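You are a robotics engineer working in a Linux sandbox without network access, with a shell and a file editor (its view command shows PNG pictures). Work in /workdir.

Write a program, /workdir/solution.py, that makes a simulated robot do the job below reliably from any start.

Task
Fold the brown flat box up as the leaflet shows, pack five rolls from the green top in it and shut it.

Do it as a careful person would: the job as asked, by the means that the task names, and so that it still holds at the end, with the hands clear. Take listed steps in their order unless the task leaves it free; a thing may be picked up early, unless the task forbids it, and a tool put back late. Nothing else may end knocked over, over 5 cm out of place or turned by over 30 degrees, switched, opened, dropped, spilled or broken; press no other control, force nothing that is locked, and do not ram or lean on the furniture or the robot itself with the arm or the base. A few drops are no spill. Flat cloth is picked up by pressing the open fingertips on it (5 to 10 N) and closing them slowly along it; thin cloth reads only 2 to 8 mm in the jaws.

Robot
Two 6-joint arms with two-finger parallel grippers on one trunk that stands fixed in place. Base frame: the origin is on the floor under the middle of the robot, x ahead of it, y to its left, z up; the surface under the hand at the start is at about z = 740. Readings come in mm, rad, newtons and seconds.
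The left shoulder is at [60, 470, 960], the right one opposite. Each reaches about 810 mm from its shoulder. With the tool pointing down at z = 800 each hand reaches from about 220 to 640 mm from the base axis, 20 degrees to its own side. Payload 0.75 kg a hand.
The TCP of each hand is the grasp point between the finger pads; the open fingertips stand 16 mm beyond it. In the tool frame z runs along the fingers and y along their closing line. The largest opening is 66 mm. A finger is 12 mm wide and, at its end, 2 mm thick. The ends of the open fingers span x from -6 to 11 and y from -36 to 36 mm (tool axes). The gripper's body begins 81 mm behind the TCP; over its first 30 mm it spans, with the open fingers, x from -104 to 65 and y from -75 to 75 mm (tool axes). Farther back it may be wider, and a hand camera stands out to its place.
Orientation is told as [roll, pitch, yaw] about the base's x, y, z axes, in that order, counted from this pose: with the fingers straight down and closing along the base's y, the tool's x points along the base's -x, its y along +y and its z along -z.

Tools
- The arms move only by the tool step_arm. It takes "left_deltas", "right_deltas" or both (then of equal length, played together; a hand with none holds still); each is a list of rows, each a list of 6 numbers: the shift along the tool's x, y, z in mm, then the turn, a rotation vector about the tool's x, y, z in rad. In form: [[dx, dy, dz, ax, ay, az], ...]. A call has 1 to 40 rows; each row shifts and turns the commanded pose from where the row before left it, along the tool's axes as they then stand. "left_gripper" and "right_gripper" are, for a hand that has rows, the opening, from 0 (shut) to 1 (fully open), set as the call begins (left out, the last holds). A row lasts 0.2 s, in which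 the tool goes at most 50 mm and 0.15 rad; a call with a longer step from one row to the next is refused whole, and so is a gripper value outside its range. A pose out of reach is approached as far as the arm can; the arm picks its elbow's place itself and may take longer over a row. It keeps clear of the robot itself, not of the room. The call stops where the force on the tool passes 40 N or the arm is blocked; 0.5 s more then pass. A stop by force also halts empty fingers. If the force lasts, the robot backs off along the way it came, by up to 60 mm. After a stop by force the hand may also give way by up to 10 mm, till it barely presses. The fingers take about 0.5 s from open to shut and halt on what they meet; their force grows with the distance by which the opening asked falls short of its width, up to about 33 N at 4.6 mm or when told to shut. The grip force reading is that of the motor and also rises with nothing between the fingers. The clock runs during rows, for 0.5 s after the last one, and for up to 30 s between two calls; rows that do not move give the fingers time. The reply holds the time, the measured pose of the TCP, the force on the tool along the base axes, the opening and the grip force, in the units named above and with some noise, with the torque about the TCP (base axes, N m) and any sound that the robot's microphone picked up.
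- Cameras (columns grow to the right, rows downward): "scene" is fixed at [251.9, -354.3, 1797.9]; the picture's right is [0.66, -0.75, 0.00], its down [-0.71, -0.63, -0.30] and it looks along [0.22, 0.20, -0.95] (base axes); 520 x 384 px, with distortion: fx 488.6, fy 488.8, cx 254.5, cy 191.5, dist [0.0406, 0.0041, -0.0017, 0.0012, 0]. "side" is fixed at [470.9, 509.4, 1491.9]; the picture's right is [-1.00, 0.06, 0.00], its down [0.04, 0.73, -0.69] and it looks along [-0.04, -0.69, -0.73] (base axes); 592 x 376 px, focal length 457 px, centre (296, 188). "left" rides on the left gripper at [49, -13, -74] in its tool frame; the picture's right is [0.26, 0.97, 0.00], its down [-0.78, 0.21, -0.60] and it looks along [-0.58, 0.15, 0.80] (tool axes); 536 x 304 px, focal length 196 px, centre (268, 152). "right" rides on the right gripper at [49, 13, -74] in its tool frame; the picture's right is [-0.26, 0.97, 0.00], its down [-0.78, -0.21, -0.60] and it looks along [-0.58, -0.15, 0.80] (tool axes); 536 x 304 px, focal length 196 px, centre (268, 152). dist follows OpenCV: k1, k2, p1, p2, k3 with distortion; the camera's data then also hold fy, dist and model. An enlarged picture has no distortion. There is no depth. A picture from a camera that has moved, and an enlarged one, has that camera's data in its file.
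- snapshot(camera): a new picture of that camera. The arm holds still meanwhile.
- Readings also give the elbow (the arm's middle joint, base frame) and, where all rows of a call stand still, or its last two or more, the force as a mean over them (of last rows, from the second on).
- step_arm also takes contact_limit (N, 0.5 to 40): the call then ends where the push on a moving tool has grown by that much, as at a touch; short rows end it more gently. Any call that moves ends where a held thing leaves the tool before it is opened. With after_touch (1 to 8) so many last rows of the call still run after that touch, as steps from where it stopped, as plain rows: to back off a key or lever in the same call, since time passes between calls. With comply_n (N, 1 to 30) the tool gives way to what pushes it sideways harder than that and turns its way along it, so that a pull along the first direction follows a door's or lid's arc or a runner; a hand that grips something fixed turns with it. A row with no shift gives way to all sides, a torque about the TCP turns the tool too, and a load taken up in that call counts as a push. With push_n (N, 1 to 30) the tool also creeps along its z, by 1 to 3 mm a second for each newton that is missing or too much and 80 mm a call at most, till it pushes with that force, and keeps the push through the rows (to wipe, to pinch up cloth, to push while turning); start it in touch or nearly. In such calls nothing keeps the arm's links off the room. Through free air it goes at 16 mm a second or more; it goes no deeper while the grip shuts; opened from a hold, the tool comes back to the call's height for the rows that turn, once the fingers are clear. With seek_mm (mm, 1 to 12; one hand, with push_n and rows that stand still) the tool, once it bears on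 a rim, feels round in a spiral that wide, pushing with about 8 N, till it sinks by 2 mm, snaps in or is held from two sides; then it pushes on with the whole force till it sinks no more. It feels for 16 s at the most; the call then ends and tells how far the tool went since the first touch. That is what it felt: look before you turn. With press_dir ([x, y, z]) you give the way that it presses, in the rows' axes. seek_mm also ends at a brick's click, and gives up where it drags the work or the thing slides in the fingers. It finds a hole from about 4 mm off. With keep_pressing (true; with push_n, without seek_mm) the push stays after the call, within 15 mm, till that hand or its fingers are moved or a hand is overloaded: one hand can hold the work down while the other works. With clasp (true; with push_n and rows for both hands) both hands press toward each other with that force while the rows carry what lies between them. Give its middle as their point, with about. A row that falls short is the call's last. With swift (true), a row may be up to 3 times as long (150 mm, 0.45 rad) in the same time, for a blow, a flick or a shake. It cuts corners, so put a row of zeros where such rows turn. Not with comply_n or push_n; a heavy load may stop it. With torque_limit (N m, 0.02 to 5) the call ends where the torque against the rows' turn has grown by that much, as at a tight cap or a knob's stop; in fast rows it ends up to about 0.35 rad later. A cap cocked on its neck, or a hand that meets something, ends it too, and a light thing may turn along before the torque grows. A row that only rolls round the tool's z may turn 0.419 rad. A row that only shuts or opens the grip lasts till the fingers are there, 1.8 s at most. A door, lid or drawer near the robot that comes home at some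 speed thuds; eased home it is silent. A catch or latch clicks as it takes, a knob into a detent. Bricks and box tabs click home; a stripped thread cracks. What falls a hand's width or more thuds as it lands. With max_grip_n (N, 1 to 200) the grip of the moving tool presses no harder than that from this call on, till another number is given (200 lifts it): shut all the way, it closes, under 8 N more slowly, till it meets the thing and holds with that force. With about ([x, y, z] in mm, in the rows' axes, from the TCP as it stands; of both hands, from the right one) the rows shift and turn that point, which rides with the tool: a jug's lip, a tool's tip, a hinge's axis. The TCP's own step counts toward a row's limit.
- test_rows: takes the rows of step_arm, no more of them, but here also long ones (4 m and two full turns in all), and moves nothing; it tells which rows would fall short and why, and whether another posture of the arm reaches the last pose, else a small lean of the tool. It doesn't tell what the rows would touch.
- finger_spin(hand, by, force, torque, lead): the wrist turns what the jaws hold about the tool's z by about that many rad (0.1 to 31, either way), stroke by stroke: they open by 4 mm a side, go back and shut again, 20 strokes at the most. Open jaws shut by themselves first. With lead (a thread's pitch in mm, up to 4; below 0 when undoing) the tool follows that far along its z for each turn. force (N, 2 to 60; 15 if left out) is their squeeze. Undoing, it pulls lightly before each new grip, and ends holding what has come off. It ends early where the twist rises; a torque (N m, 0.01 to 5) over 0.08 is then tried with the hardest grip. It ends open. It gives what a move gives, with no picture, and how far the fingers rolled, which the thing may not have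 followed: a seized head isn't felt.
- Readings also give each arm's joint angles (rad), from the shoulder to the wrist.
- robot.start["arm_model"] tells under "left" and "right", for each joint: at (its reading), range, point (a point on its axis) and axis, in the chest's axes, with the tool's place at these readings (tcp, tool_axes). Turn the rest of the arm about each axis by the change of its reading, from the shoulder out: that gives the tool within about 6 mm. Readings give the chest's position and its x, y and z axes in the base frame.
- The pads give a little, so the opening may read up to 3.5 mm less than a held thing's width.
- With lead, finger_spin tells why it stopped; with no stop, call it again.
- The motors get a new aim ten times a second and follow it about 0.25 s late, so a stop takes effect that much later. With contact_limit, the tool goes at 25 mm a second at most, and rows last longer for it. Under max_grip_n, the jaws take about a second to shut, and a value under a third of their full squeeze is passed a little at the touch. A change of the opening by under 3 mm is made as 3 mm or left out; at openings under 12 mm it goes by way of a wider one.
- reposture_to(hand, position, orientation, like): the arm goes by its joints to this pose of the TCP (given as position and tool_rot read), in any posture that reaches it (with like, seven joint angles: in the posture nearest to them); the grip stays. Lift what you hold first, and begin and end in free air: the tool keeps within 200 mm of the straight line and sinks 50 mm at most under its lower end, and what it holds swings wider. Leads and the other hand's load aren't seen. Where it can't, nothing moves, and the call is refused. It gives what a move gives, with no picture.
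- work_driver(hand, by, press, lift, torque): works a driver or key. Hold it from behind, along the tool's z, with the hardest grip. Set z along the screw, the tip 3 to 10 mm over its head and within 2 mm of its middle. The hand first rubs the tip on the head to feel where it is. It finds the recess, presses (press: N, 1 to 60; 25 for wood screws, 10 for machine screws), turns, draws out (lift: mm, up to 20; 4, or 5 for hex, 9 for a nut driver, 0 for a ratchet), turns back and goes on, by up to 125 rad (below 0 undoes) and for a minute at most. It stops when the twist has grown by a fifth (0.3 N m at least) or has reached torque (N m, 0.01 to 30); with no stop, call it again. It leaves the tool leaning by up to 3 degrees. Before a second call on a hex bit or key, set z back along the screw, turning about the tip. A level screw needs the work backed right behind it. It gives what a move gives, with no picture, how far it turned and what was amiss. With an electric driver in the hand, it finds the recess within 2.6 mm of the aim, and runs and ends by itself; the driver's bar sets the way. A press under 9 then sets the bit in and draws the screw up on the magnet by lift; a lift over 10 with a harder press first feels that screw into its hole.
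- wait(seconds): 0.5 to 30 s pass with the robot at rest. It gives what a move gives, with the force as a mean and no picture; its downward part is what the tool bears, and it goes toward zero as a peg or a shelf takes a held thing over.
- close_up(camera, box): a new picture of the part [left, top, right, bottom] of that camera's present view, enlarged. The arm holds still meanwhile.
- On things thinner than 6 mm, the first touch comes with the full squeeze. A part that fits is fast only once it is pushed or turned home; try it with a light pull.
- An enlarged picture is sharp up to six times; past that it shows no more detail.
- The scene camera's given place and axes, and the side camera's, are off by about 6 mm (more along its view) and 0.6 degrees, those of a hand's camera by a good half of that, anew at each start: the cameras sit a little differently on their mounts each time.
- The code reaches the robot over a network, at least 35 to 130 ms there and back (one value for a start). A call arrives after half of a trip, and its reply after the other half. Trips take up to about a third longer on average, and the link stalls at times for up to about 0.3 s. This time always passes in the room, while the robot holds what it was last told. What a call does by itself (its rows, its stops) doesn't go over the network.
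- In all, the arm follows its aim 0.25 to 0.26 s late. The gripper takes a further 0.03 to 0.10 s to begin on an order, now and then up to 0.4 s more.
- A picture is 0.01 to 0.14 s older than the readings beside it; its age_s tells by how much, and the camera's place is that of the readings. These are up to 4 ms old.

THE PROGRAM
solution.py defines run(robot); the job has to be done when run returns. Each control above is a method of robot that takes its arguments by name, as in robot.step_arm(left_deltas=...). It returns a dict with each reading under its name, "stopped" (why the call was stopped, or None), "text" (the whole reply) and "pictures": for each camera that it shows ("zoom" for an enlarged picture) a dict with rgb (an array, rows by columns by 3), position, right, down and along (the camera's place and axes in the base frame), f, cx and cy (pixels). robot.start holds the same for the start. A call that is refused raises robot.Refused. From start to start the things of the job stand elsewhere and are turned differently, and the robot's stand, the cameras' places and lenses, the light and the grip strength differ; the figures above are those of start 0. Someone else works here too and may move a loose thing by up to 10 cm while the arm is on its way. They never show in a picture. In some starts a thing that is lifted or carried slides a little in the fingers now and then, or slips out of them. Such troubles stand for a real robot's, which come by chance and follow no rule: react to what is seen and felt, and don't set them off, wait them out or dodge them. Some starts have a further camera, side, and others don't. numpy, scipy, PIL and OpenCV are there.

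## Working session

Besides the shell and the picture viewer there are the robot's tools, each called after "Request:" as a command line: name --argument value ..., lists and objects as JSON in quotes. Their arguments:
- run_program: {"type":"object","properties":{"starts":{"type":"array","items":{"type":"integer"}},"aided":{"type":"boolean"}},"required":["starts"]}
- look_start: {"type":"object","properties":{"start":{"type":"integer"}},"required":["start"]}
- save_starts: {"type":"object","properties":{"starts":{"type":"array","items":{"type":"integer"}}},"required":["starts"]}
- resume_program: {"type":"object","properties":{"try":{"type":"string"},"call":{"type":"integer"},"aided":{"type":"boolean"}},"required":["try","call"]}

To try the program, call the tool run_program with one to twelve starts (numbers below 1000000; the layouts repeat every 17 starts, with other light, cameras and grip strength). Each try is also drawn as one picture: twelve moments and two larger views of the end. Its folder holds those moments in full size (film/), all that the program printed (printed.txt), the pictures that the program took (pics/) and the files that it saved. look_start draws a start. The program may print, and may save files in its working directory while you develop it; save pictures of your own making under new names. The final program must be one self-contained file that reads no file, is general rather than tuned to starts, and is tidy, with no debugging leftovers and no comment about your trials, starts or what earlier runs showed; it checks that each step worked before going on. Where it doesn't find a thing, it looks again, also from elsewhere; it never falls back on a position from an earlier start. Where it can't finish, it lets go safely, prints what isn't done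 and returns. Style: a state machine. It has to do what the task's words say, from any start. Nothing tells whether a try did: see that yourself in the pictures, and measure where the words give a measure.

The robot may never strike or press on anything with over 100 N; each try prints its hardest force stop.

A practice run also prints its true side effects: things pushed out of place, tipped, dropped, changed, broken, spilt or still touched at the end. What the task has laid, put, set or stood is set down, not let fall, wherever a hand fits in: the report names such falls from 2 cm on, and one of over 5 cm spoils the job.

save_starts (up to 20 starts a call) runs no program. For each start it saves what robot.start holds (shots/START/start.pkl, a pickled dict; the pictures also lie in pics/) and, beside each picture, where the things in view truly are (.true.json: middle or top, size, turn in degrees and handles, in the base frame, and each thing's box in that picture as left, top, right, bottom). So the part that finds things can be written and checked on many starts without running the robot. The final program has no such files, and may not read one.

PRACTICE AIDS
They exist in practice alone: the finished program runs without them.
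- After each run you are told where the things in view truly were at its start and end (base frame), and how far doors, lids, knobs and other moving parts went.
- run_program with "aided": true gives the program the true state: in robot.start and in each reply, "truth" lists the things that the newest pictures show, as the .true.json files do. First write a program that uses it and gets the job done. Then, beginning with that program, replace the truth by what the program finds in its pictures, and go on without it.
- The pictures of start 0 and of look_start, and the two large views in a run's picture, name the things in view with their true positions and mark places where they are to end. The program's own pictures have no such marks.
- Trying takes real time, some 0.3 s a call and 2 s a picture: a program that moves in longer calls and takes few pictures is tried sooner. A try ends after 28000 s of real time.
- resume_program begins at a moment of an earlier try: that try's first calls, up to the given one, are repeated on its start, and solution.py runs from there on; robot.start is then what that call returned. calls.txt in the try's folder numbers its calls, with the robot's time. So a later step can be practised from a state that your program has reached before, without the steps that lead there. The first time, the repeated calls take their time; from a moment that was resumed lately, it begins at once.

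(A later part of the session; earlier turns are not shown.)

```bash
cd /workdir && cat src/4_rig.py; cat runs/146_start329/printed.txt; wc -l runs/146_start329/calls.txt; ls runs/146_start329 runs/146_start329/pics | tail -50
```

```text
# ------------------------------------------------------------------------------------------------------------ arms

LEVER = vec(450, 450, 350, 200, 200, 40)
STIFFNESS = vec(43, 265, 227, 10.4, 37, 10.4) * 1e3
FULL_GRIP = 200


def pose_read(reading, hand):
    rot = Rotation.from_euler("xyz", reading[hand + "_tool_rot"]).as_matrix() @ DOWN
    return frame(rot, reading[hand + "_position"])


def row_of(a, b):
    d = inverse(a) @ b
    return [float(x) for x in (*d[:3, 3], *rotvec_of(d[:3, :3]))]


class Hand:
    """One arm with its gripper and camera. It is led by its joints, ahead of them by what their friction takes."""

    def __init__(self, name, robot, world):
        self.name, self.robot, self.world = name, robot, world
        self.read(robot.start)
        self.learned = {1: np.zeros(6), -1: np.zeros(6)}
        self.taken_at, self.clicks, self.other, self.cast = None, 0, None, None
        self.start_here()
        picture = robot.start["pictures"][name]
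        self.given_mount, self.fitted_mount = inverse(self.reading) @ View(name, picture).given, None
        self.view(picture)

    def read(self, reading):
        self.reading = pose_read(reading, self.name)
        listed = np.delete(reading[self.name + "_joint angles"], 2)
        q = joints_for(self.name, self.reading, listed)
        self.q = listed if q is None or abs(listed[4]) < 0.1 else q
        self.width, self.grip = reading[self.name + "_width"], reading[self.name + "_grasp_force"]
        self.force = np.linalg.norm(reading[self.name + "_ft_force"])

    def start_here(self):
        self.sent, self.aim = self.reading, self.q.copy()
        self.way, self.lag, self.run_up, self.press = np.zeros(6), np.zeros(6), np.zeros(6), 0.0

    def drop_plans(self):
        """Forgets what was planned and not played."""
        commanded = joints_for(self.name, self.sent, self.q)
        self.aim, self.press = self.q.copy(), 0.0
        self.lag = np.zeros(6) if commanded is None else np.clip(self.q - commanded, -0.03, 0.03)

    @property
    def pose(self):
        return self.world.tool(self.name, self.q)

    @property
    def goal(self):
        return self.world.tool(self.name, self.aim)

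    def joints(self, pose):
        offset = self.world.x[JOINT_OFFSET[self.name]]
        q = joints_for(self.name, pose, self.aim + offset)
        if q is None:
            raise Setback(f"a pose is out of the {self.name} hand's reach")
        return q - offset

    def wrist_turn(self, pose):
        """How far the last joint is turned at a pose; large where it is out of reach."""
        q = joints_for(self.name, pose)
        return 9.0 if q is None else abs(q[5])

    def friction_lag(self, q, way):
        behind = apply(arm_frames(self.name, q)[-1], vec(0, 0, -90))
        reach = np.linalg.norm((behind - SHOULDER[self.name])[:2])
        forward = vec(-4, -17, -6, -3, -7, -4) * 1e-3 + self.learned[1]
        backward = vec(3, max(12 + 0.1 * (reach - 280), 12), 10, 4, 3, 3) * 1e-3 + self.learned[-1]
        return np.where(way > 0, forward, backward)

    def plan(self, poses, step=30.0, twist=0.11, press=0.0, at=0.0):
        """Commands that carry the tool through true poses, at last pressing down with a point of its closing line."""
        commands, self.run_up = [], np.zeros(6)
        poses = spaced([self.goal] + list(poses), step, twist)
        for pose, push in zip(poses, np.linspace(self.press, press, len(poses) + 1)[1:]):
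            q = self.joints(pose)
            dq = q - self.aim
            way = np.where(np.abs(dq) < 1e-6, self.way, np.sign(dq))
            self.run_up = np.where(way == self.way, self.run_up, 0) + np.abs(dq)
            self.lag += np.clip(self.friction_lag(q, way) - self.lag, -8 * np.abs(dq), 8 * np.abs(dq))
            self.aim, self.way = q, way
            wrench = np.concatenate([-push * EZ, np.cross(pose[:3, :3] @ (TIP + at * EY), -push * EZ)])
            lead = jacobian(self.name, q).T @ wrench / STIFFNESS
            lead[1] *= np.interp(self.lag[1], (-0.01, 0.02), (1.0, 1.35))
            commands.append(arm_frames(self.name, q - self.lag + lead)[-1])
        self.press = press
        return commands

    def correction(self):
        """The next command that takes up what is left of the joints' misses."""
        miss = self.aim - self.q
        for j in np.flatnonzero(np.abs(miss) * LEVER > 0.5):
            way = np.sign(miss[j])
            ahead = self.q[j] - (self.aim[j] - self.lag[j])
            usual = self.friction_lag(self.aim, np.full(6, way))[j]
            if way != self.way[j] or way * (ahead - usual) > 0.004:
                self.lag[j] = usual + way * 0.002
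            else:
                self.lag[j] -= 0.8 * miss[j]
            self.way[j] = way
        return arm_frames(self.name, self.aim - self.lag)[-1]

    def send(self, commands, width=None, grip=None):
        """Plays commands, with an opening in mm and a limit on the grip in N."""
        orders, stops = {} if grip is None else {"max_grip_n": grip}, 0
        if width is not None:
            orders[self.name + "_gripper"] = float(np.clip(width / OPEN, 0, 1))
        while commands:
            commands = spaced([self.sent] + commands, 48, 0.14)
            part, commands = commands[:40], commands[40:]
            orders[self.name + "_deltas"] = [row_of(a, b) for a, b in zip([self.sent] + part, part)]
            reply = self.robot.step_arm(**orders)
            self.read(reply)
            self.other.read(reply)
            self.sent = part[-1]
            self.listen(reply)
            beyond = next((key for key in reply if "out of reach" in key), None)
            if reply["stopped"]:
                row, kept = re.search(r"row (\d+)", reply["stopped"]), self.other.sent
                self.other.sent = self.other.reading
                self.reset_commands(reply)
                stops += 1
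                if not ("left the tool" in reply["stopped"] and row) or self.taken_at is not None or stops > 4:
                    self.other.start_here()
                    self.start_here()
                    raise Setback(reply["stopped"])
                commands = part[int(row.group(1)) - 1:] + commands
                if self.other.press or self.other.width < 20:
                    self.other.send([kept])
            elif beyond:
                self.reset_commands(reply)
                self.start_here()
                raise Setback(beyond)

    def reset_commands(self, reply):
        """After a stop the commanded pose is not known; this makes it that of the readings."""
        place, angles, joints = (list(reply[f"{self.name}_{key}"]) for key in ("position", "tool_rot", "joint angles"))
        self.sent = self.reading
        with contextlib.suppress(self.robot.Refused):
            self.listen(self.robot.reposture_to(hand=self.name, position=place, orientation=angles, like=joints))

    def listen(self, reply):
        self.clicks += str(reply.get("heard", "")).count("click")

    def push(self, poses, width=None, grip=None, settle=0, tolerance=1.0, **way):
        """Goes through poses, in touch with something or not, and corrects the last up to `settle` times."""
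        self.send(self.plan(poses, **way), width, grip)
        self.settle(settle, tolerance)

    def move(self, poses, width=None, grip=None, settle=0, tolerance=1.0, **way):
        """Goes through poses in free air, and learns from the miss how the joints lag."""
        self.send(self.plan(poses, **way), width, grip)
        for j in np.flatnonzero(self.run_up > 0.02):
            self.learned[int(self.way[j])][j] += 0.4 * np.clip(self.q[j] - self.aim[j], -0.015, 0.015)
        self.settle(settle, tolerance)

    def settle(self, times, tolerance):
        for _ in range(times):
            mm, degrees = apart(self.goal @ shift(*TIP), self.pose @ shift(*TIP))
            if mm < tolerance and degrees < tolerance / 2:
                return
            self.send([self.correction()])

    def set_width(self, width, rows=2, grip=None):
        self.send([self.sent] * rows, width, grip)

    def travel(self, goal, width=None, above=110.0, then=(), **way):
        """Goes up, across and down to a pose, turning the wrist the way that keeps it off its stops."""
        a, b = self.pose, goal.copy()
        a[2, 3], b[2, 3] = max(a[2, 3], TABLE_Z + above), max(b[2, 3], TABLE_Z + above)
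        a, b = (pose if (near := within_reach(self.name, pose, 6)) is None else near for pose in (a, b))
        qa = self.joints(a) + self.world.x[JOINT_OFFSET[self.name]]
        qb = joints_for(self.name, b)
        if qb is None:
            raise Setback(f"a pose is out of the {self.name} hand's reach")
        if abs(qb[3]) > 2:
            qb = joints_for(self.name, b, np.zeros(6))
        path = [frame(arm_frames(self.name, qa + k * (qb - qa))[-1][:3, :3], a[:3, 3] + k * (b - a)[:3, 3])
                for k in np.linspace(0, 1, 7)]
        path = [pose if (near := within_reach(self.name, pose, 5)) is None else near for pose in path]
        grip = FULL_GRIP if self.taken_at is None else None
        self.move(path + [goal, *then], width, grip, step=45, twist=0.13, **way)

    def view(self, picture):
        view = View(self.name, picture, self.cast)
        if self.fitted_mount is None and self.width > OPEN - 4:
            self.fitted_mount = fit_mount(view, self.given_mount, self.width)
        q = joints_for(self.name, view.given @ inverse(self.given_mount), self.q)
        view.joints = self.q.copy() if q is None or abs(self.q[4]) < 0.1 else q
        view.mount = self.given_mount if self.fitted_mount is None else self.fitted_mount
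        view.pose = self.world.camera(view)
        return view

    def look(self):
        view = self.view(self.robot.snapshot(camera=self.name)["pictures"][self.name])
        view.hide(view.pose @ inverse(view.mount), self.width)
        view.hide(self.other.pose, self.other.width)
        return view


def jaws(base, side, point, roll, width, lean=0.0):
    """Jaws that close along a frame's x, with the inner fingertip at a point and the outer one rolled up."""
    rot = turn_deg(-EY, roll) @ turn_deg(EX, lean) @ np.column_stack([side * EY, side * EX, -EZ])
    return base @ frame(rot, point - rot @ (TIP - side * width / 2 * EY))


class Across:
    """Poses of a hand whose jaws close across one of the box's creases, in that crease's frame."""

    def __init__(self, hand, name, along=0.0, lean=0.0):
        self.hand, self.local, self.lean = hand, crease_frame(name, along), lean
        turns = {}
        for self.side in (1, -1):
            upright = within_reach(hand.name, self.inner(vec(0, 0, 20), 0, OPEN, 0))
            turns[self.side] = 9.0 if upright is None else hand.wrist_turn(upright)
        self.side = min(turns, key=turns.get)

    @property
    def frame(self):
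        return self.hand.world.box() @ self.local

    def inner(self, point, roll, width, lean=None):
        return jaws(self.frame, self.side, point, roll, width, self.lean if lean is None else lean)

    def middle(self, point, roll, width, lean=None):
        return self.inner(point - width / 2 * xz(roll), roll, width, lean)

    def outer(self, point, roll, width=OPEN, lean=None):
        return self.inner(point - width * xz(roll), roll, width, lean)

    def inner_tip(self):
        return apply(inverse(self.frame) @ self.hand.pose, TIP - self.side * self.hand.width / 2 * EY)
Setback in folding the lid's flaps: stopped in row 1 (right hand): the force on the tool passed its limit at 40 N (the readings are from after the stop); the commanded pose is now the measured one
Setback in packing the rolls: the roll is not in the jaws
Setback in packing the rolls: the box has been moved
Setback in bringing the box to the rolls: left hand out of reach, approached as far as the arm can
Setback in bringing the box to the rolls: the box does not look as expected
Setback in bringing the box to the rolls: left hand out of reach, approached as far as the arm can
Setback in bringing the box to the rolls: left hand out of reach, approached as far as the arm can
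Setback in bringing the box to the rolls: left hand out of reach, approached as far as the arm can
Setback in bringing the box to the rolls: the box does not look as expected
Not done: bringing the box to the rolls, creasing the back wall, packing the rolls, shutting the lid, pressing the lid home
861 runs/146_start329/calls.txt
813_left.json
813_left.png
818_zoom.json
818_zoom.png
825_left.json
825_left.png
827_left.json
827_left.png
832_zoom.json
832_zoom.png
840_left.json
840_left.png
842_left.json
842_left.png
848_zoom.json
848_zoom.png
857_left.json
857_left.png
859_zoom.json
859_zoom.png
861_left.json
861_left.png
863_left.json
863_left.png
870_zoom.json
870_zoom.png
877_scene.json
877_scene.png
879_left.json
879_left.png
885_scene.json
885_scene.png
887_left.json
887_left.png
891_scene.json
891_scene.png
893_left.json
893_left.png
899_scene.json
899_scene.png
901_left.json
901_left.png
907_scene.json
907_scene.png
909_left.json
909_left.png
915_scene.json
915_scene.png
917_left.json
917_left.png
```

```bash
cd /workdir && cat pic.py; python3 pic.py 146/329:840 146/329:842 146/329:848 146/329:857 146/329:859 146/329:861 146/329:863 146/329:870 146/329:877 146/329:879 146/329:885 146/329:887; tail -90 runs/146_start329/calls.txt | cut -c1-200
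```

```text
#!/usr/bin/env python3
"""pic.py RUN/START:CALL ... -> tmp/m.png"""
import sys,glob,cv2,numpy as np,os
def path(spec):
    rs,call=spec.split(':'); run,st=rs.split('/'); d=glob.glob(f'/workdir/runs/{int(run):03d}_start{st}')[0]
    calls=[int(l.split()[0]) for l in open(d+'/calls.txt') if 'snapshot' in l or 'close_up' in l]
    pics=sorted([p for p in glob.glob(d+'/pics/*.png') if not os.path.basename(p).startswith('000')],key=lambda p:int(os.path.basename(p).split('_')[0]))
    return pics[calls.index(int(call))]
if __name__=='__main__':
    ims=[]
    for s in sys.argv[1:]:
        p=path(s); print(p); im=cv2.imread(p); im=cv2.resize(im,(536,int(im.shape[0]*536/im.shape[1]))); c=np.zeros((400,536,3),np.uint8); c[:min(400,im.shape[0])]=im[:400]; cv2.putText(c,s,(5,395),0,0.6,(255,255,255),1); ims.append(c)
    if len(ims)%2 and len(ims)>1: ims.append(np.zeros_like(ims[0]))
    cv2.imwrite('/workdir/tmp/m.png',ims[0] if len(ims)==1 else np.vstack([np.hstack(ims[i:i+2]) for i in range(0,len(ims),2)]))
/workdir/runs/146_start329/pics/899_scene.png
/workdir/runs/146_start329/pics/901_left.png
/workdir/runs/146_start329/pics/907_scene.png
772 1194.2 s step_arm
773 1197.8 s step_arm
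774 1197.8 s close_up
775 1199.8 s step_arm
776 1200.5 s step_arm
777 1201.5 s step_arm
778 1202.2 s step_arm
779 1203.2 s step_arm
780 1204.3 s step_arm
781 1206.5 s step_arm
782 1206.5 s snapshot
783 1209.1 s step_arm
784 1209.1 s snapshot
785 1210.2 s step_arm
786 1211.1 s step_arm
787 1211.9 s step_arm
788 1213.5 s step_arm
789 1217.2 s step_arm
790 1217.2 s close_up
791 1219.2 s step_arm
792 1220.0 s step_arm
793 1220.9 s step_arm
794 1221.7 s step_arm
795 1223.5 s step_arm
796 1224.8 s step_arm
797 1227.0 s step_arm
798 1227.0 s snapshot
799 1231.0 s step_arm
800 1231.0 s close_up
801 1234.4 s step_arm
802 1234.5 s snapshot
803 1236.9 s step_arm
804 1236.9 s snapshot
805 1238.0 s step_arm
806 1238.8 s step_arm
807 1239.8 s step_arm
808 1240.7 s step_arm
809 1241.9 s step_arm
810 1244.2 s step_arm
811 1244.3 s close_up
812 1246.4 s step_arm
813 1247.4 s step_arm
814 1248.2 s step_arm
815 1250.0 s step_arm
816 1251.3 s step_arm
817 1255.3 s step_arm
818 1255.3 s snapshot
819 1261.5 s step_arm
820 1261.5 s snapshot
821 1263.0 s step_arm
822 1263.7 s reposture_to
823 1264.9 s step_arm
824 1266.4 s step_arm
825 1272.6 s step_arm
826 1272.7 s snapshot
827 1279.0 s step_arm
828 1279.1 s snapshot
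829 1280.4 s step_arm
830 1282.0 s step_arm
831 1288.0 s step_arm
832 1288.0 s snapshot
833 1294.2 s step_arm
834 1294.3 s snapshot
835 1295.5 s step_arm
836 1296.3 s reposture_to
837 1297.4 s step_arm
838 1299.0 s step_arm
839 1305.2 s step_arm
840 1305.2 s snapshot
841 1311.4 s step_arm
842 1311.5 s snapshot
843 1312.8 s step_arm
844 1313.6 s reposture_to
845 1315.1 s step_arm
846 1316.7 s step_arm
847 1322.9 s step_arm
848 1322.9 s snapshot
849 1329.1 s step_arm
850 1329.1 s snapshot
851 1330.4 s step_arm
852 1331.1 s reposture_to
853 1332.1 s step_arm
854 1333.6 s step_arm
855 1339.8 s step_arm
856 1339.9 s snapshot
857 1346.2 s step_arm
858 1346.2 s snapshot
859 1347.6 s step_arm
860 1349.1 s step_arm
861 1355.1 s step_armTraceback (most recent call last):
  File "/workdir/pic.py", line 12, in <module>
    p=path(s); print(p); im=cv2.imread(p); im=cv2.resize(im,(536,int(im.shape[0]*536/im.shape[1]))); c=np.zeros((400,536,3),np.uint8); c[:min(400,im.shape[0])]=im[:400]; cv2.putText(c,s,(5,395),0,0.6,(255,255,255),1); ims.append(c)
  File "/workdir/pic.py", line 8, in path
    return pics[calls.index(int(call))]
                ~~~~~~~~~~~^^^^^^^^^^^
ValueError: 857 is not in list
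```

View /workdir/tmp/m.png

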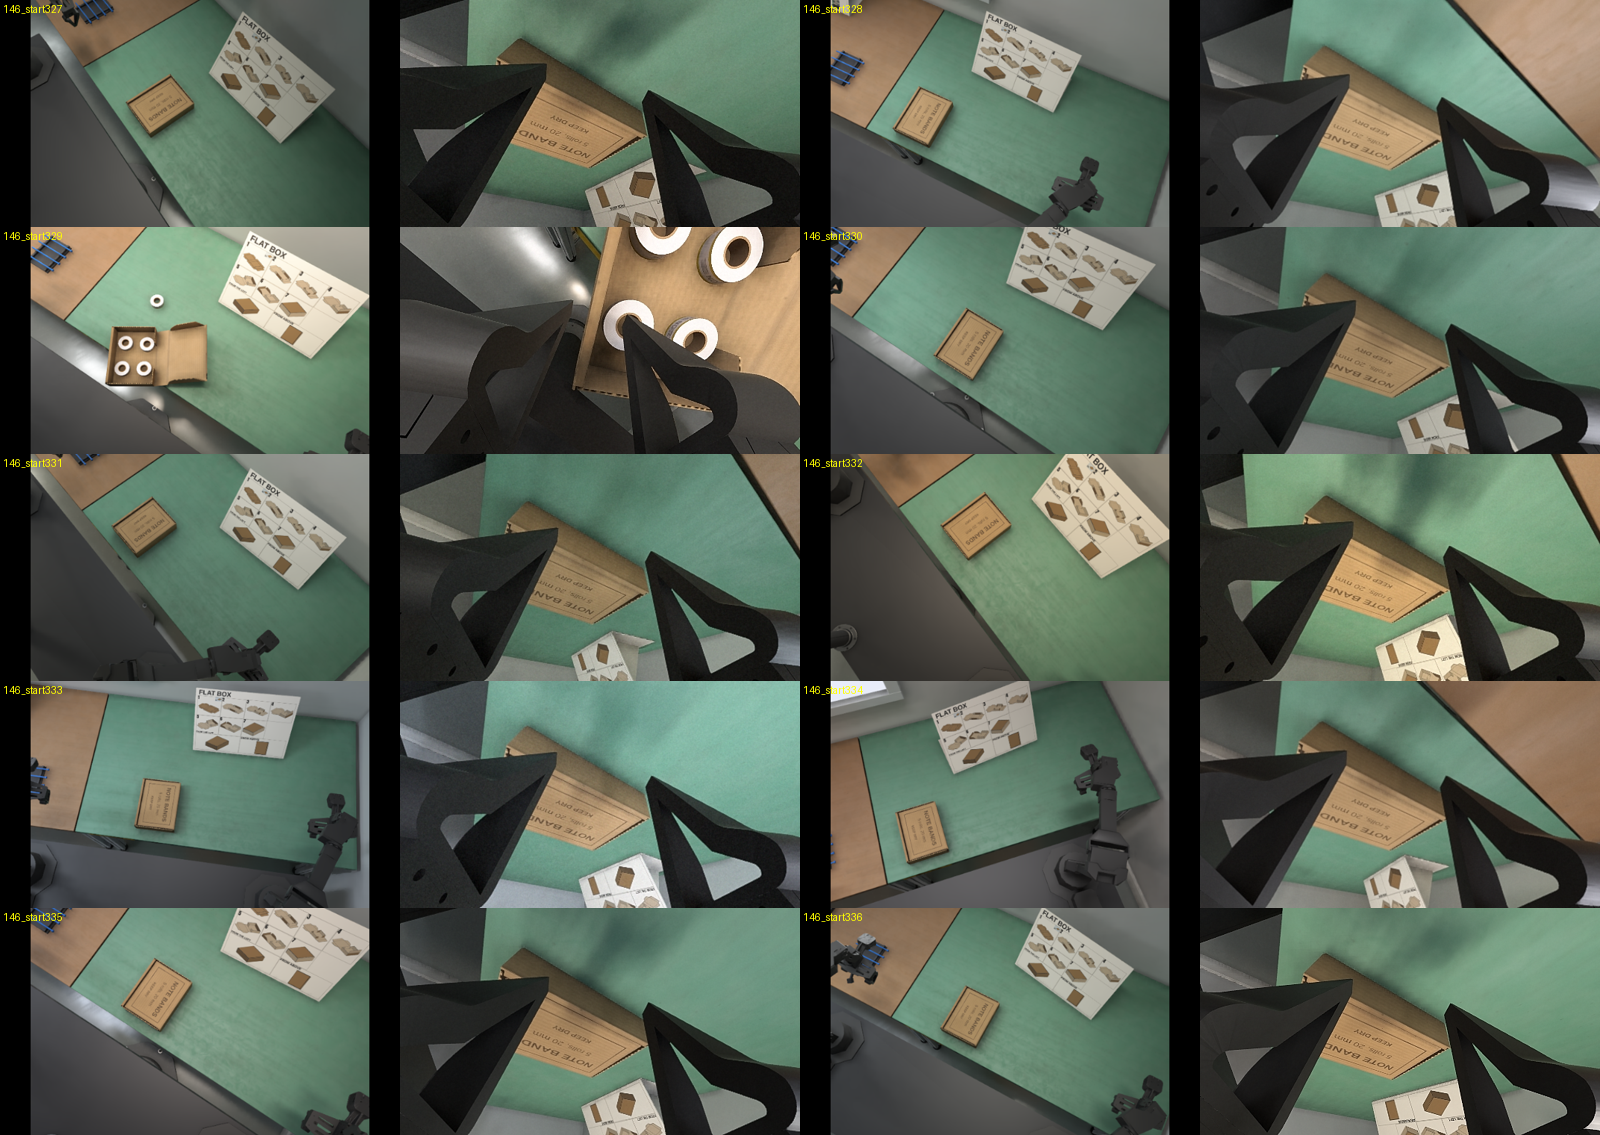

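```bash
cd /workdir && python3 pic.py 146/329:782 146/329:784 146/329:790 146/329:798 146/329:800 146/329:802 146/329:804 146/329:811 146/329:818 146/329:820
```

```text
/workdir/runs/146_start329/pics/840_left.png
/workdir/runs/146_start329/pics/842_left.png
/workdir/runs/146_start329/pics/848_zoom.png
/workdir/runs/146_start329/pics/857_left.png
/workdir/runs/146_start329/pics/859_zoom.png
/workdir/runs/146_start329/pics/861_left.png
/workdir/runs/146_start329/pics/863_left.png
/workdir/runs/146_start329/pics/870_zoom.png
/workdir/runs/146_start329/pics/877_scene.png
/workdir/runs/146_start329/pics/879_left.png
```

View /workdir/tmp/m.png

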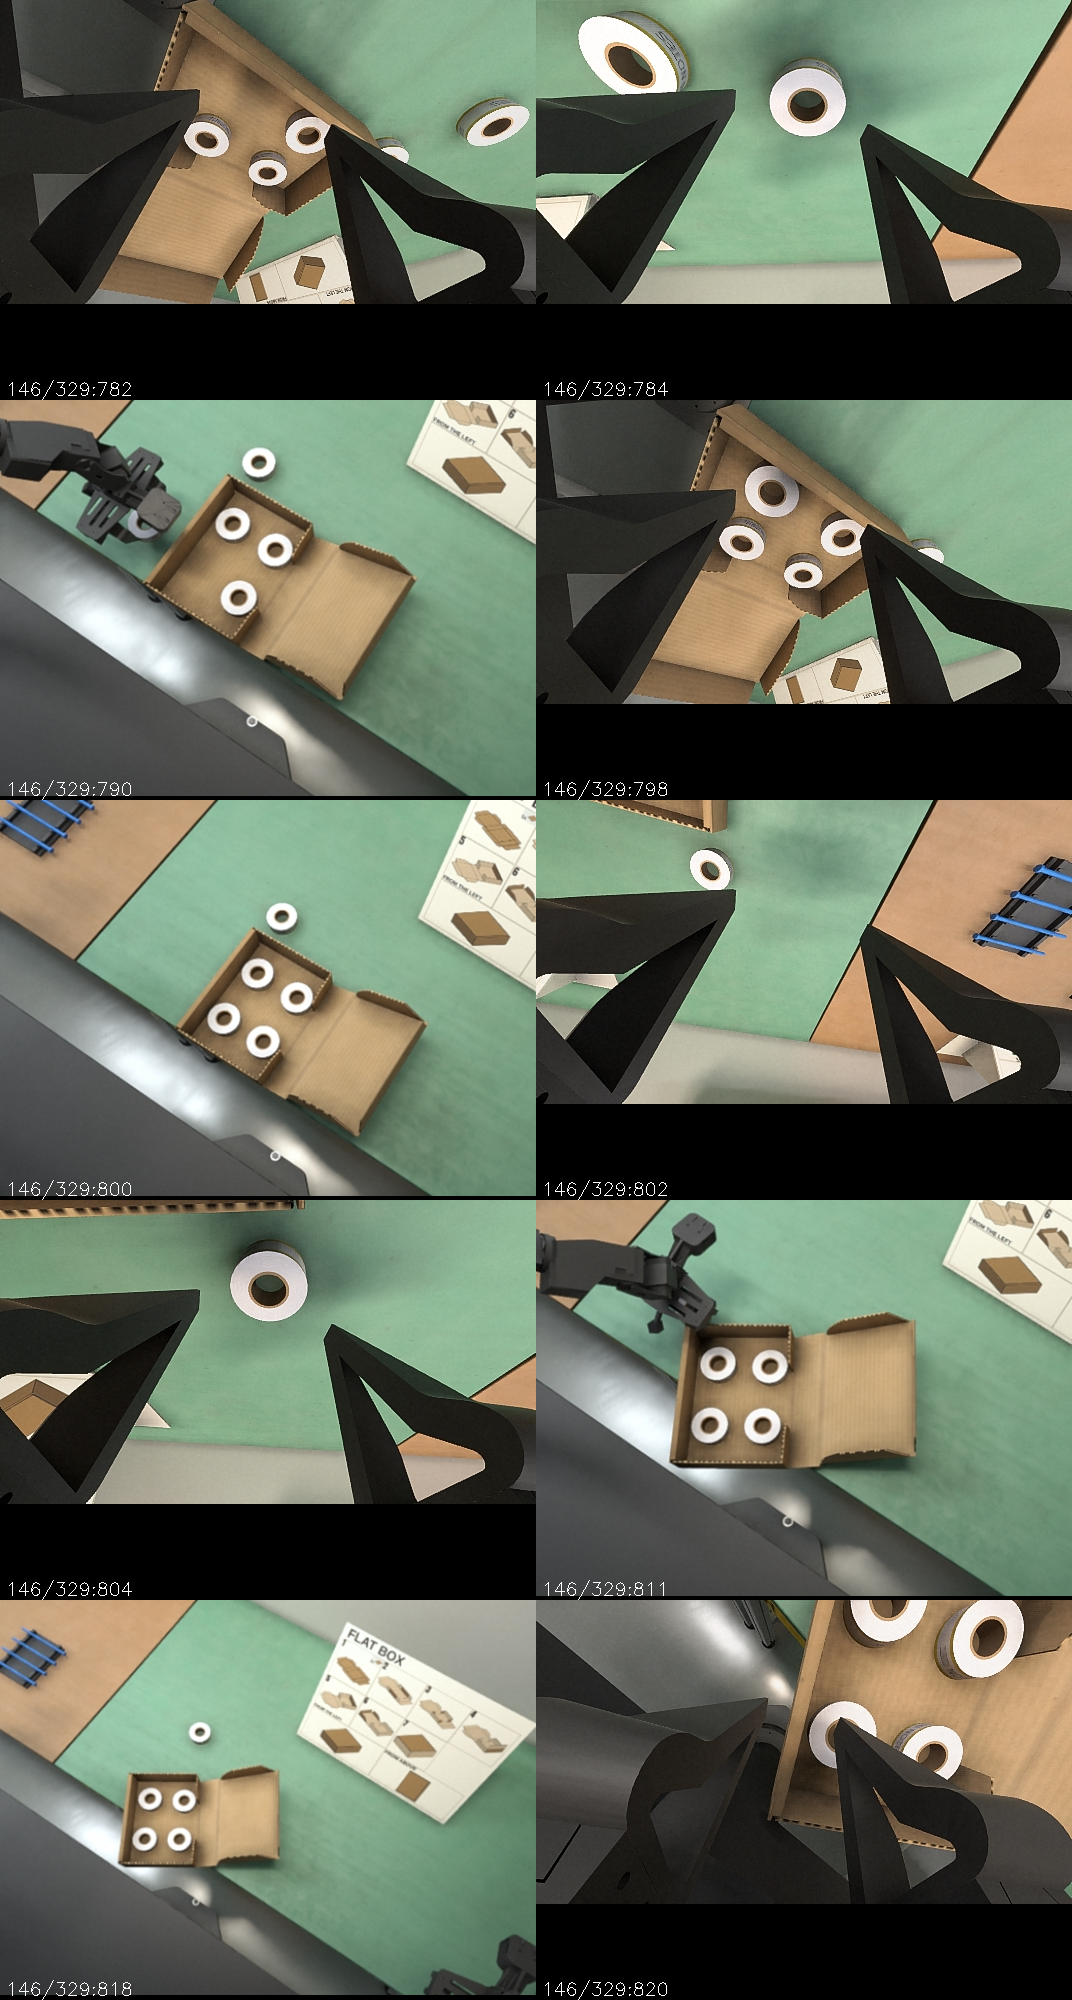

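```bash
cd /workdir && cp -r src src_146 && cat src/5_moves.py src/dev.py src/x1.py src/x2.py; cat build.py sum.sh
```

```text
# ----------------------------------------------------------------------------------------------------------- moves

PRESSED = -0.5
MOST_ROLL = 47
PAD_SLOPE = 5.0
BACK_SLOPE = 24.7
FLAP_ALONG = {"near side": 0, "far side": -45, "near wing": -227, "far wing": -245, "tuck": 0, "rim": 0}


def up(mm):
    return shift(0, 0, mm)


def span(length, pin, fold, roll):
    """With the inner fingertip `pin` before the crease: the opening at which the outer finger meets the flap, and
    how far up its pad the flap's edge is."""
    over = length * sin(fold - roll) - pin * sin(roll) - HALF * cos(roll)
    if fold - roll > 90 - PAD_SLOPE:
        return (pin * sin(fold) + HALF + HALF * cos(fold)) / sin(fold - roll), over
    reach = (length * cos(fold) + pin) * cos(roll) + (length * sin(fold) - HALF) * sin(roll)
    return reach + HALF * sin(fold - roll) - sin(PAD_SLOPE) * over, over


def rest_after(fold):
    """Where a crease springs back to from a fold."""
    return max(0.59 * (fold - 15), 0.0)


class FlapPass:
    """One pass of one hand over a flap: the inner finger pins the card, the outer one rolls the flap up and over.
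    On a flat flap, `outer` (0 to 1) shifts the press from the inner finger to the outer one."""

    def __init__(self, across, name, outer):
        self.across, self.hand, self.name, self.slid = across, across.hand, name, False
        self.length = FLAP_LENGTH[name]
        self.start = max(self.hand.world.fold(name), 0.0)
        extent = span(self.length, 0, self.start, 0)[0]
        self.pin = min(61 - extent, 12 if self.start < 8 else 0.8 * self.length)
        self.width = min(extent + self.pin + (5 if self.start < 38 else 11), OPEN)
        self.outer = outer if self.start < 6 else 0.0
        self.roll = np.interp(self.start, (6, 10, 30), (-2.4, -1.5, 1)) - 1.2 * self.outer

    def over(self, height=None):
        if height is None:
            height = max(self.length * sin(self.start) + 14, 30)
        return self.across.inner(vec(-self.pin, 0, height), self.roll, self.width)

    def lean(self):
        """The lean along the crease that keeps the wrist from lying straight as the hand rolls."""
        def bend(lean):
            poses = (self.across.inner(vec(-20, 0, 30), roll, 2, lean) for roll in range(25, 53, 7))
            return min(0.4, *(0 if (q := joints_for(self.hand.name, pose)) is None else q[4] for pose in poses))
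        return max((0, 10, -10), key=lambda lean: bend(lean) - abs(lean) * 1e-3)

    def draw_in(self):
        """Draws the outer fingertip along the top against the flap's edge, so that the inner one lands as far from
        the crease as the jaws allow. If it stood on the rim, the lip would bend at its second crease instead."""
        hand, at = self.hand, self.across.side * self.width / 2

        def pose(height):
            return self.across.outer(vec(self.width - self.pin, 0, height - HALF), -6.5, self.width)

        down = hand.plan([pose(0)], 3, 0.05) + hand.plan([pose(-1)], 0.5, 0.1, 5, at)
        self.pin += 9
        hand.send(down + hand.plan([pose(-1)], 2, 0.1, 5, at))

    def land(self):
        hand = self.hand
        at = -self.across.side * self.width * np.interp(self.start, (6, 10, 30), (0.25, 0.45, 0.5)) * (1 - self.outer)
        hand.move([self.over()], settle=1)
        hand.move([self.over(5)], step=15, settle=2, tolerance=0.8)
        if self.name == "rim" or self.outer:
            self.draw_in()
        hand.send(hand.plan([self.over(0)], 4, 0.1) + hand.plan([self.over(PRESSED)], 0.3, 0.1, 14, at))
        if not 21 < hand.force < 28:
            hand.push([self.over(PRESSED)], press=np.clip(39 - hand.force, 4, 24), at=at)

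    def fold(self, last):
        """Folds the flap toward `last` as far as this hold allows; gives how far that is."""
        hand, across, length, start = self.hand, self.across, self.length, self.start
        side, lean = across.side, self.lean()
        outward = unit((across.frame[:3, 3] - SHOULDER[hand.name])[:2]) @ across.frame[:2, 0]
        press = min(hand.press, 14) + np.interp(outward, (-0.7, 0, 0.7), (-2, 1, 5))
        tip, pin, pull, first = self.pin, self.pin, 0.0, []
        if start < 38:
            hand.set_width(self.width - 14, rows=1, grip=8)
            tip, pin, pull = -across.inner_tip()[0], hand.width + 0.5 - span(length, 0, start, 0)[0], 3.0
            self.slid = start < 6 and tip < 1.5
            first = hand.plan([across.inner(vec(-tip - pull, 0, PRESSED), self.roll, hand.width)], 2, 0.025,
                              press, -side * hand.width / 4)
        over = span(length, pin, start, 0)[1]
        most = next((roll for roll in range(MOST_ROLL, 20, -3)
                     if spare_reach(hand.name, across.inner(vec(-tip - 6, 0, 0), roll, 15, lean)) > 12), 20)
        rolls = np.linspace(0, most, 48)
        folds = [a + min(math.degrees(math.asin(min((over + pin * sin(a) + HALF * cos(a)) / length, 1))), 80)
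                 for a in rolls]
        end = last if folds[-1] - most > 43 else min(folds[-1], last)
        pad = most + PAD_SLOPE
        while span(length, pin, end, most)[0] < 3 or (
                end > 140 and (length * cos(end) + pin) * cos(pad) + (length * sin(end) - HALF) * sin(pad) < 0):
            end -= 1

        def at(fold):
            roll = np.interp(fold, folds, rolls)
            width = span(length, pin, fold, roll)[0]
            point = vec(-tip - pull * (1 + min((fold - start) / 40, 1)), 0, PRESSED)
            return across.inner(point, roll, width, lean * np.clip((roll - 12) / 20, 0, 1)), width

        stops = np.linspace(start, end, math.ceil((end - start) / 22) + 1)
        for a, b in zip(stops, stops[1:]):
            width, press = at(b)[1], max(press - max(hand.force - 30, 0) - 1.5 * (a > 60), 6)
            path = hand.plan([at(fold)[0] for fold in np.linspace(a, b, 4)[1:]], 4, 0.035 if a < 25 else 0.06,
                             press, -side * width / 2)
            grip = 5 if self.name == "rim" and a > 30 else 9 if b < 70 else 13
            try:
                hand.send(first + path, max(width - (6 if b < 100 else 1.5), 0), grip)
            except Setback:
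                end = (a + b) / 2
                break
            if self.name == "rim" and a < 6 and hand.width < 61.5:
                end, self.slid = b, hand.grip > 3
                break
            first = []
        tip, pull = -across.inner_tip()[0], 0.0
        hand.push([at(end)[0]], press=4, at=-side * hand.width / 2)
        back = max(rest_after(end), start) - 6
        for fold in np.linspace(end, back, math.ceil((end - back) / 24) + 1)[1:]:
            pose, width = at(fold)
            hand.push([pose], width + 1, FULL_GRIP, step=8, twist=0.1, press=3, at=-side * width / 2)
        hand.send(hand.plan([up(3) @ pose], 2, 0.1) + hand.plan([up(length + 14) @ pose], 25, 0.1))
        return end


FINGERTIP = np.array([(x, y, 0) for x in (-4.65, 4.65) for y in (0, 3.1)])


def ear_pose(hand, name, fold, width=20.0, gap=0.0):
    """One fingertip low on the outer face of an ear that stands at this fold, leaning away from the other hand."""
    s, e = (1 if "far" in name else -1), (1 if "front" in name else -1)
    box, ear = hand.world.box(), panel_frames({PANELS[name][0]: 77, name: fold})[name]
    point, normal = apply(ear, vec(118.5 * s, 126 * e, -HALF)), -ear[:3, 2]
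    lean = turn_deg(EY, s * np.interp(fold, (20, 70, 140), (5, 0, -16)))
    pose = within_reach(hand.name, box @ about(point, lean) @ pointing(point, -90 * e, 24, 180), 19)
    if pose is None:
        raise Setback(f"the {name} is out of reach")
    clear = (-(FINGERTIP * (1, -s * e, 1)) @ (inverse(box) @ pose)[:3, :3].T @ normal).max()
    aside = box[:3, :3] @ (normal * clear + s * gap * EX)
    return frame(pos=aside) @ pose @ shift(0, s * e * width / 2, 0)


def ear_view(name):
    """Where a hand looks at an ear from, in the box's frame."""
    s, e = (1 if "far" in name else -1), (1 if "front" in name else -1)
    return pointing(vec(50 * s - 20, 125 * e, 100), -75 * e, 10)


def lip_point(front, lip, r, off=0.0):
    """A point on the outer face of the rim and inner wall, r from the rim's crease (the front crease's frame)."""
    return (WALL * xz(front) + RIM * xz(front + min(0.75 * lip, 90)) + (r - RIM) * xz(front + lip)
            + (HALF + off) * xz(front + lip - 90))


def front_folds(front, lip):
    rim = min(0.75 * lip, 82)
    return {"front": front, "rim": rim, "inner": lip - rim}


def side_pose(box, name, r, fold, out=0.0, lift=0.0):
    """The right hand astride a side wall, r from its crease, leaning to the back."""
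    s = 1 if "far" in name else -1
    tip = vec(s * (106.5 + r * cos(fold) + out), -25, r * sin(fold) + lift)
    return box @ about(tip, turn_deg(EY, s * (90 - fold))) @ pointing(tip, 90, 25, 180)


def paddle(across, back, lid, at=134.0, width=OPEN):
    """The back of the inner finger under the lid, `at` from its crease."""
    roll = -45
    end = WALL * xz(back) + LID * xz(back + lid) + HALF * xz(back + lid - 90)
    tip = end - (LID - at) * xz(max(back + lid, 90 + BACK_SLOPE + roll))
    return across.inner(tip + 3.1 * xz(roll) * np.clip((160 - back - lid) / 50, 0, 1), roll, width)


def poke(across, y, z, roll=-50):
    """Shut fingertips that come from before the front wall, at a point of the box's middle plane."""
    return across.inner(vec(y - 81.6, 0, z - HALF) + 3.1 * xz(roll), roll, 0)


def tuck_face(rise, fold, r, off=0.0):
    """y and z of a point on the tuck flap's outer face, with the lid risen by an angle from shut."""
    way = rise - fold
    return (vec(-81.6 + LID * cos(rise), 54.2 + LID * sin(rise)) + r * vec(cos(way), sin(way))
            + (HALF + off) * vec(-sin(way), cos(way)))


def is_in(box, point):
    return (np.abs(apply(inverse(box), vec(*point, 0))[:2]) < (106, 81)).all()


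def floor_at(box, point):
    return TABLE_Z + CARD if is_in(box, point) else TABLE_Z


def roll_hold(hand, point, tilt, others, box):
    """The pose in which a hand, so much tilted, has a roll with its fingers clear of other rolls and walls, or None."""
    if np.linalg.norm(point - SHOULDER[hand][:2]) > 600 + HAND * sin(tilt):
        return None
    outward, spare = bearing(point - SHOULDER[hand][:2]), 12 if tilt < 42 else 5
    for toward in outward + np.array(sorted(range(-85, 91, 5), key=abs)):
        pose = pointing(vec(*point, floor_at(box, point) + 13), toward, tilt) @ shift(0, 0, 6)
        parts = apply(pose, [(TIP[0], side * 39, 8) for side in (1, -1)] + [(65, y, -81) for y in (-45, 0, 45)])
        low = parts[parts[:, 2] < TABLE_Z + ROLL_HEIGHT + 12, :2]
        if (all(np.linalg.norm(low - other, axis=1).min() > ROLL_RADIUS + 15 for other in others)
                and clear_of_walls(box, pose) and all(is_handy(hand, up(z) @ pose, spare) for z in (0, 65))):
            return pose
    return None


def clear_of_walls(box, pose):
    """Whether the open fingers stay off the walls of the box as the tool comes straight down to a pose."""
    fingers = apply(inverse(box) @ pose, [finger_section(side, 62, back) for side in (1, -1) for back in (0, 25, 48)])
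    beyond = np.maximum(np.abs(fingers[..., 0]) - 106, np.abs(fingers[..., 1] + 2.5) - 75)
    return (beyond < 0).all() or (beyond > 13).all()
# ================= DEV HOOKS =================
import sys,pickle,base64,zlib,time,traceback,copy
np.set_printoptions(linewidth=200,suppress=True,precision=1)
SHORT={'right side':'near side','left side':'far side','right front ear':'near front ear','left front ear':'far front ear','right back ear':'near back ear','left back ear':'far back ear','front wall':'front','wall top':'rim','inner wall':'inner','back wall':'back','lid':'lid','lid flap':'tuck','right lid wing':'near wing','left lid wing':'far wing'}
def truth(reply):
    out={}
    for t in reply.get('truth',None) or []:
        n=t['name']
        if n=='brown flat box': out['box']=(*t['centre'],(t['yaw']+360)%360-180,t['tilt'])
        elif 'now' in t and n.startswith('brown'): out[SHORT.get(n[15:],n[15:])]=t['now']
        elif n=='roll': out.setdefault('rolls',[]).append((*t['centre'],t.get('tilt',0)))
    return out
def brief(n): return ''.join(w[0] for w in n.split()).upper() if ' ' in n else n
LOGF=open('log.txt','w'); LOOKF=open('looks.pkl','wb'); MARKS={}; G={}
def log(*a): print(*a,file=LOGF); LOGF.flush()
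def where():
    f=sys._getframe(2); names=[]
    while f and len(names)<2:
        n=f.f_code.co_name
        if n not in ('send','push','move','settle','set_width','travel','g','dev_send','look','observe','look_from','dev_see','wrapped','<lambda>','scene_view'): names.append(f'{n}:{f.f_lineno}')
        f=f.f_back
    return names[0]
def tline(tr):
    b=tr.get('box')
    return ' '.join(f'{brief(k)}={v:.0f}' for k,v in sorted(tr.items()) if k not in('box','rolls') and abs(v)>0.6)+(f' box {b[0]:.0f} {b[1]:.0f} {b[3]:.0f}'+(f' UP {b[2]:.0f} {b[4]}' if b[2]>742 or b[4]>1 else '') if b else '')
class Counted:
    def __init__(self,robot,n=0): self._r=robot; self.n=n; self.start=robot.start; self.Refused=robot.Refused; self.last=robot.start; self.picture=None
    def __getattr__(self,k):
        f=getattr(self._r,k)
        def g(**kw):
            self.n+=1
            r=self.last=f(**kw)
            if 'left_ft_force' in r:
                if r['stopped']: log('   stop;',r['stopped'],'forces before',G.get('F'),'after',r['left_ft_force'],r['right_ft_force'])
                G['F']=r['left_ft_force'],r['right_ft_force']
            if k in('snapshot','close_up'): self.picture=list(r['pictures'].values())[0]
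            if k=='step_arm':
                name='left' if 'left_deltas' in kw else 'right'; job=G['job']; hand=getattr(job,name)
                q=joints_for(name,pose_read(r,name),hand.aim); q=hand.q if q is None else q
                B=inverse(job.world.box()); T=B@job.world.tool(name,q); w=r[name+'_width']
                tip=apply(T,TIP); miss=tip-apply(B@hand.goal,TIP); F=B[:3,:3]@np.array(r[name+'_ft_force'])
                f0=lambda v:','.join(f'{x:.0f}' for x in v)
                extra=' '.join(f'[{kk[:60]}: {str(v)[:75]}]' for kk,v in r.items() if (kk not in self.start and kk!='truth' and 'joints allow' not in kk and 'mean force' not in kk and 'stops so far' not in kk and 'stopped in' not in kk) or (kk=='stopped' and v))
                log(f"{self.n} {r['t']:.0f}s {where()} {name[0].upper()}{len(kw[name+'_deltas'])} tip {f0(tip)} miss {f0(miss)} w{w:.0f} g{r[name+'_grasp_force']:.0f} F{f0(F)} |",tline(truth(r)),extra)
            return r
        return g
_see=World.see
def dev_see(self,view,options=(),reach=12,earlier=()):
    R=G['robot']; tr=truth(R.last); before=dict(x=self.x.copy(),cov=self.cov.copy()); t0=time.time()
    ok=_see(self,view,options,reach,earlier); f=self.folds(); b=tr.get('box')
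    p={k:(cv2.imencode('.png',np.ascontiguousarray(v[:,:,::-1]))[1] if k=='rgb' else v) for k,v in R.picture.items()}
    pickle.dump(dict(n=R.n,where=where(),name=view.name,picture=p,hidden=np.packbits(view.hidden),joints=view.joints,mount=getattr(view,'mount',None),options=list(options),reach=reach,earlier=len(earlier),truth=tr,ok=ok,after=self.x.copy(),**before),LOOKF); LOOKF.flush()
    errs=' '.join(f'{brief(k)}={f[k]:.0f}/{tr[k]:.0f}' for k in HINGES if k in tr and (abs(f[k]-tr[k])>3 or (options and k in options[0]))) if tr else ' '.join(f'{brief(k)}={v:.0f}' for k,v in f.items() if abs(v)>0.6)
    log(f"{R.n} SEE {view.name} {where()} {'ok' if ok else 'FAIL'} clash {outline_clash(view,self.box_in(view),panel_frames(f)):.2f} {time.time()-t0:.1f}s box",
        f'{self.x[0]:.0f} {self.x[1]:.0f} {math.degrees(self.x[2]):.1f}', 'err',vec(self.x[0]-b[0],self.x[1]-b[1],math.degrees(self.x[2])-b[3]) if b else '',errs)
    if OPTS.get('truth')=='1' and tr:
        bad={k:tr[k] for k in HINGES if k in tr and abs(f[k]-tr[k])>5}
        if bad or not ok:
            self.x,self.cov=before['x'],before['cov']
            self.expect({k:tr[k] for k in HINGES if k in tr and (abs(tr[k]-self.fold(k))>2 or k in bad)},1.0)
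            if b and not ok and view.name!='scene':
                for i,(v,s) in enumerate(((b[0],3),(b[1],3),(math.radians(b[3]),0.02))): self.reset(i,v,s)
            ok2=_see(self,view,(),reach); log('    truth used',list(bad),ok2); ok=ok2 or bool(b)
    return ok
World.see=dev_see
def snapshot_job(job):
    d={k:v for k,v in job.__dict__.items() if k not in('robot','world','left','right','scene','pinning')}
    hands={h.name:{k:v for k,v in h.__dict__.items() if k not in('robot','world','other')} for h in (job.left,job.right)}
    scene={k:v for k,v in job.scene.__dict__.items() if not(isinstance(v,np.ndarray) and v.size>100)}
    return copy.deepcopy(dict(job=d,hands=hands,world=job.world.__dict__,scene=scene,pinning=job.pinning.name if job.pinning else None))
def restore_job(m,robot):
    job=Job.__new__(Job); job.__dict__.update(m['job']); job.robot=robot; job.world=World(); job.world.__dict__.update(m['world'])
    if len(job.world.x)==59: k=np.r_[0:23,29:59]; job.world.x=job.world.x[k]; job.world.cov=job.world.cov[np.ix_(k,k)]
    for n,d in m['hands'].items():
        h=Hand.__new__(Hand); h.__dict__.update(d); h.robot,h.world=robot,job.world; h.__dict__.setdefault("taken_at",None); h.__dict__.setdefault("cast",None); setattr(job,n,h)
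    job.left.other,job.right.other=job.right,job.left
    job.scene=View.__new__(View); job.scene.__dict__.update(m['scene']); job.pinning=getattr(job,m['pinning']) if m['pinning'] else None
    return job
def fingerprint(r):
    if 'right_position' in r: return np.array([*r['left_position'],*r['right_position'],r['t']])
    p=list(r['pictures'].values())[0]; return np.array([*p['position'],p['f'],p['cx'],p['cy'],p['rgb'].mean()])
def mismatch(m,r):
    if 'right_position' in r: return sum(np.abs(m['hands'][h]['reading'][:3,3]-r[h+'_position']).sum() for h in SHOULDER)
    return np.abs(m['print']-fingerprint(r)).sum()
def mark(label,state=None):
    key=f"{label}.{G['robot'].n}"; MARKS[key]=dict(snapshot_job(G['job']),call=G['robot'].n,state=state or label,print=fingerprint(G['robot'].last))
    pickle.dump(MARKS,open('marks.pkl','wb')); log('=== MARK',key,f"real {time.time()-G['t0']:.0f}")
class Enough(Exception): pass
def wrap_state(name):
    f=getattr(Job,name)
    def wrapped(self):
        mark(name)
        if name==OPTS.get('stop'): raise Enough()
        try: return f(self)
        except (*TROUBLES,G['robot'].Refused) as e:
            log('!!! SETBACK',name,e,' <- '.join(f'{x.name}:{x.lineno}' for x in traceback.extract_tb(e.__traceback__)[:0:-1]))
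            G['setbacks']=G.get('setbacks',0)+1
            if G['setbacks']>int(OPTS.get('setbacks',99)): raise Enough()
            raise
    setattr(Job,name,wrapped)
def shot(name,centre=(0,0,30),half=190):
    job=G['job']; job.scene_view(apply(job.world.box(),[np.array(centre)+half*vec(np.cos(a),np.sin(a),0) for a in np.arange(0,6.28,0.5)]))
    cv2.imwrite(name+'.png',G['robot'].picture['rgb'][:,:,::-1]); log('SHOT',name,tline(truth(G['robot'].last)),np.round(truth(G['robot'].last).get('rolls',[])).tolist())
real_run=run
def run(robot):
    G['t0']=time.time()
    for n in STEPS: wrap_state(n)
    if STATE and robot.start.get("t",1)>0:
        m=min(pickle.loads(zlib.decompress(base64.b64decode(STATE))),key=lambda m:mismatch(m,robot.start)); R=G['robot']=Counted(robot,m['call']); job=restore_job(m,R); state=OPTS.get('state',m['state'])
    else:
        R=G['robot']=Counted(robot); job=Job(R); state='survey'
    G['job']=job; log('start keys',list(robot.start)[:5])
    try:
        if 'experiment' in globals(): experiment(job)
        else: print('last state',work_through(job,state))
    except Enough: pass
    except Exception: log(traceback.format_exc()[-700:]); print(traceback.format_exc()[-300:])
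    shot('end'); log('END real',round(time.time()-G['t0']),'offsets',*(np.degrees(job.world.x[s]) for s in JOINT_OFFSET.values()))
    print('calls',R.n,'setbacks',G.get('setbacks',0)); print(' '*2600)
def experiment(job):
    R=G['robot']
    job.press_tabs_home()
    def zoom(name):
        h=job.right
        v=h.look()
        B=job.world.box(); tip=apply(job.left.pose,TIP)
        pts=[tip+B[:3,:3]@vec(a,-5,b) for a in (-35,35) for b in (-25,15)]
        at=v.project(pts)
        part=np.clip([*at.min(0),*at.max(0)],0,[*v.size]*2)
        p=R.close_up(camera='right',box=[int(x) for x in part])['pictures']['zoom']
        cv2.imwrite(name+'.png',p['rgb'][:,:,::-1])
    job.right.move([job.world.box() @ pointing(vec(0,-40,100),90,40,180)],OPEN)
    zoom('a')
    job.right.move([job.world.box() @ pointing(vec(60,0,100),130,40,180)],OPEN)
    zoom('b')
    job.left.move([up(60) @ job.left.goal])
    job.right.move([job.world.box() @ pointing(vec(40,-40,170),110,40,180)],OPEN)
    zoom('c')
    p=R.snapshot(camera='left')['pictures']['left']; cv2.imwrite('d.png',p['rgb'][:,:,::-1])
def experiment(job):
    job.press_rim_level()
    job.bring(on_table(418,-130),8,3)
    for i in range(3):
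        job.robot.wait(seconds=30)
    job.bring(on_table(398,-80),8,3)
#!/usr/bin/env python3
"""build.py final | dev [RUN@label] [K=V ...]"""
import sys,glob,pickle,base64,zlib,os
args=sys.argv[1:]
parts=[open(f).read().strip('\n') for f in sorted(glob.glob('/workdir/src/[0-9]_*.py'))]
src='\n\n\n'.join(parts)+'\n'
open('/workdir/tmp/sol.py','w').write(src)
if not args: sys.exit()
if args[0]=='dev':
    state=None; opts={}; ms=[]
    for a in args[1:]:
        if '=' in a: k,v=a.split('=',1); opts[k]=v
        elif '@' in a:
            run,label=a.split('@'); run,_,st=run.partition('/'); d=glob.glob(f'/workdir/runs/{int(run):03d}_'+(f'start{st}' if st else '*'))[0]
            marks=pickle.load(open(d+'/marks.pkl','rb'))
            key=[k for k in marks if k==label] or [k for k in marks if k.startswith(label)]
            m=marks[key[0]]; print('resume',d.split('/')[-1],key[0],m['call'])
            ms.append(m); state=base64.b64encode(zlib.compress(pickle.dumps(ms))).decode()
    src+=f'\n\nSTATE={state!r}\nOPTS={opts!r}\n'+open('/workdir/src/dev.py').read()
    if 'extra' in opts: src+='\n\n'+open('/workdir/src/'+opts['extra']+'.py').read()
open('/workdir/solution.py','w').write(src)
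#!/bin/bash
# sum.sh : setbacks and end of the newest batch
./v.sh "SETBACK|SHOT|Error|Trace" "FBE|NBE|NFE|FFE" 400 | sed -E 's/stopped in row ([0-9]+) \((left|right) hand\): the force[^;]*; the commanded pose is now the measured one/FORCE \2/; s/!!! SETBACK/!/; s/\[\[.*//' | cut -c1-170
```

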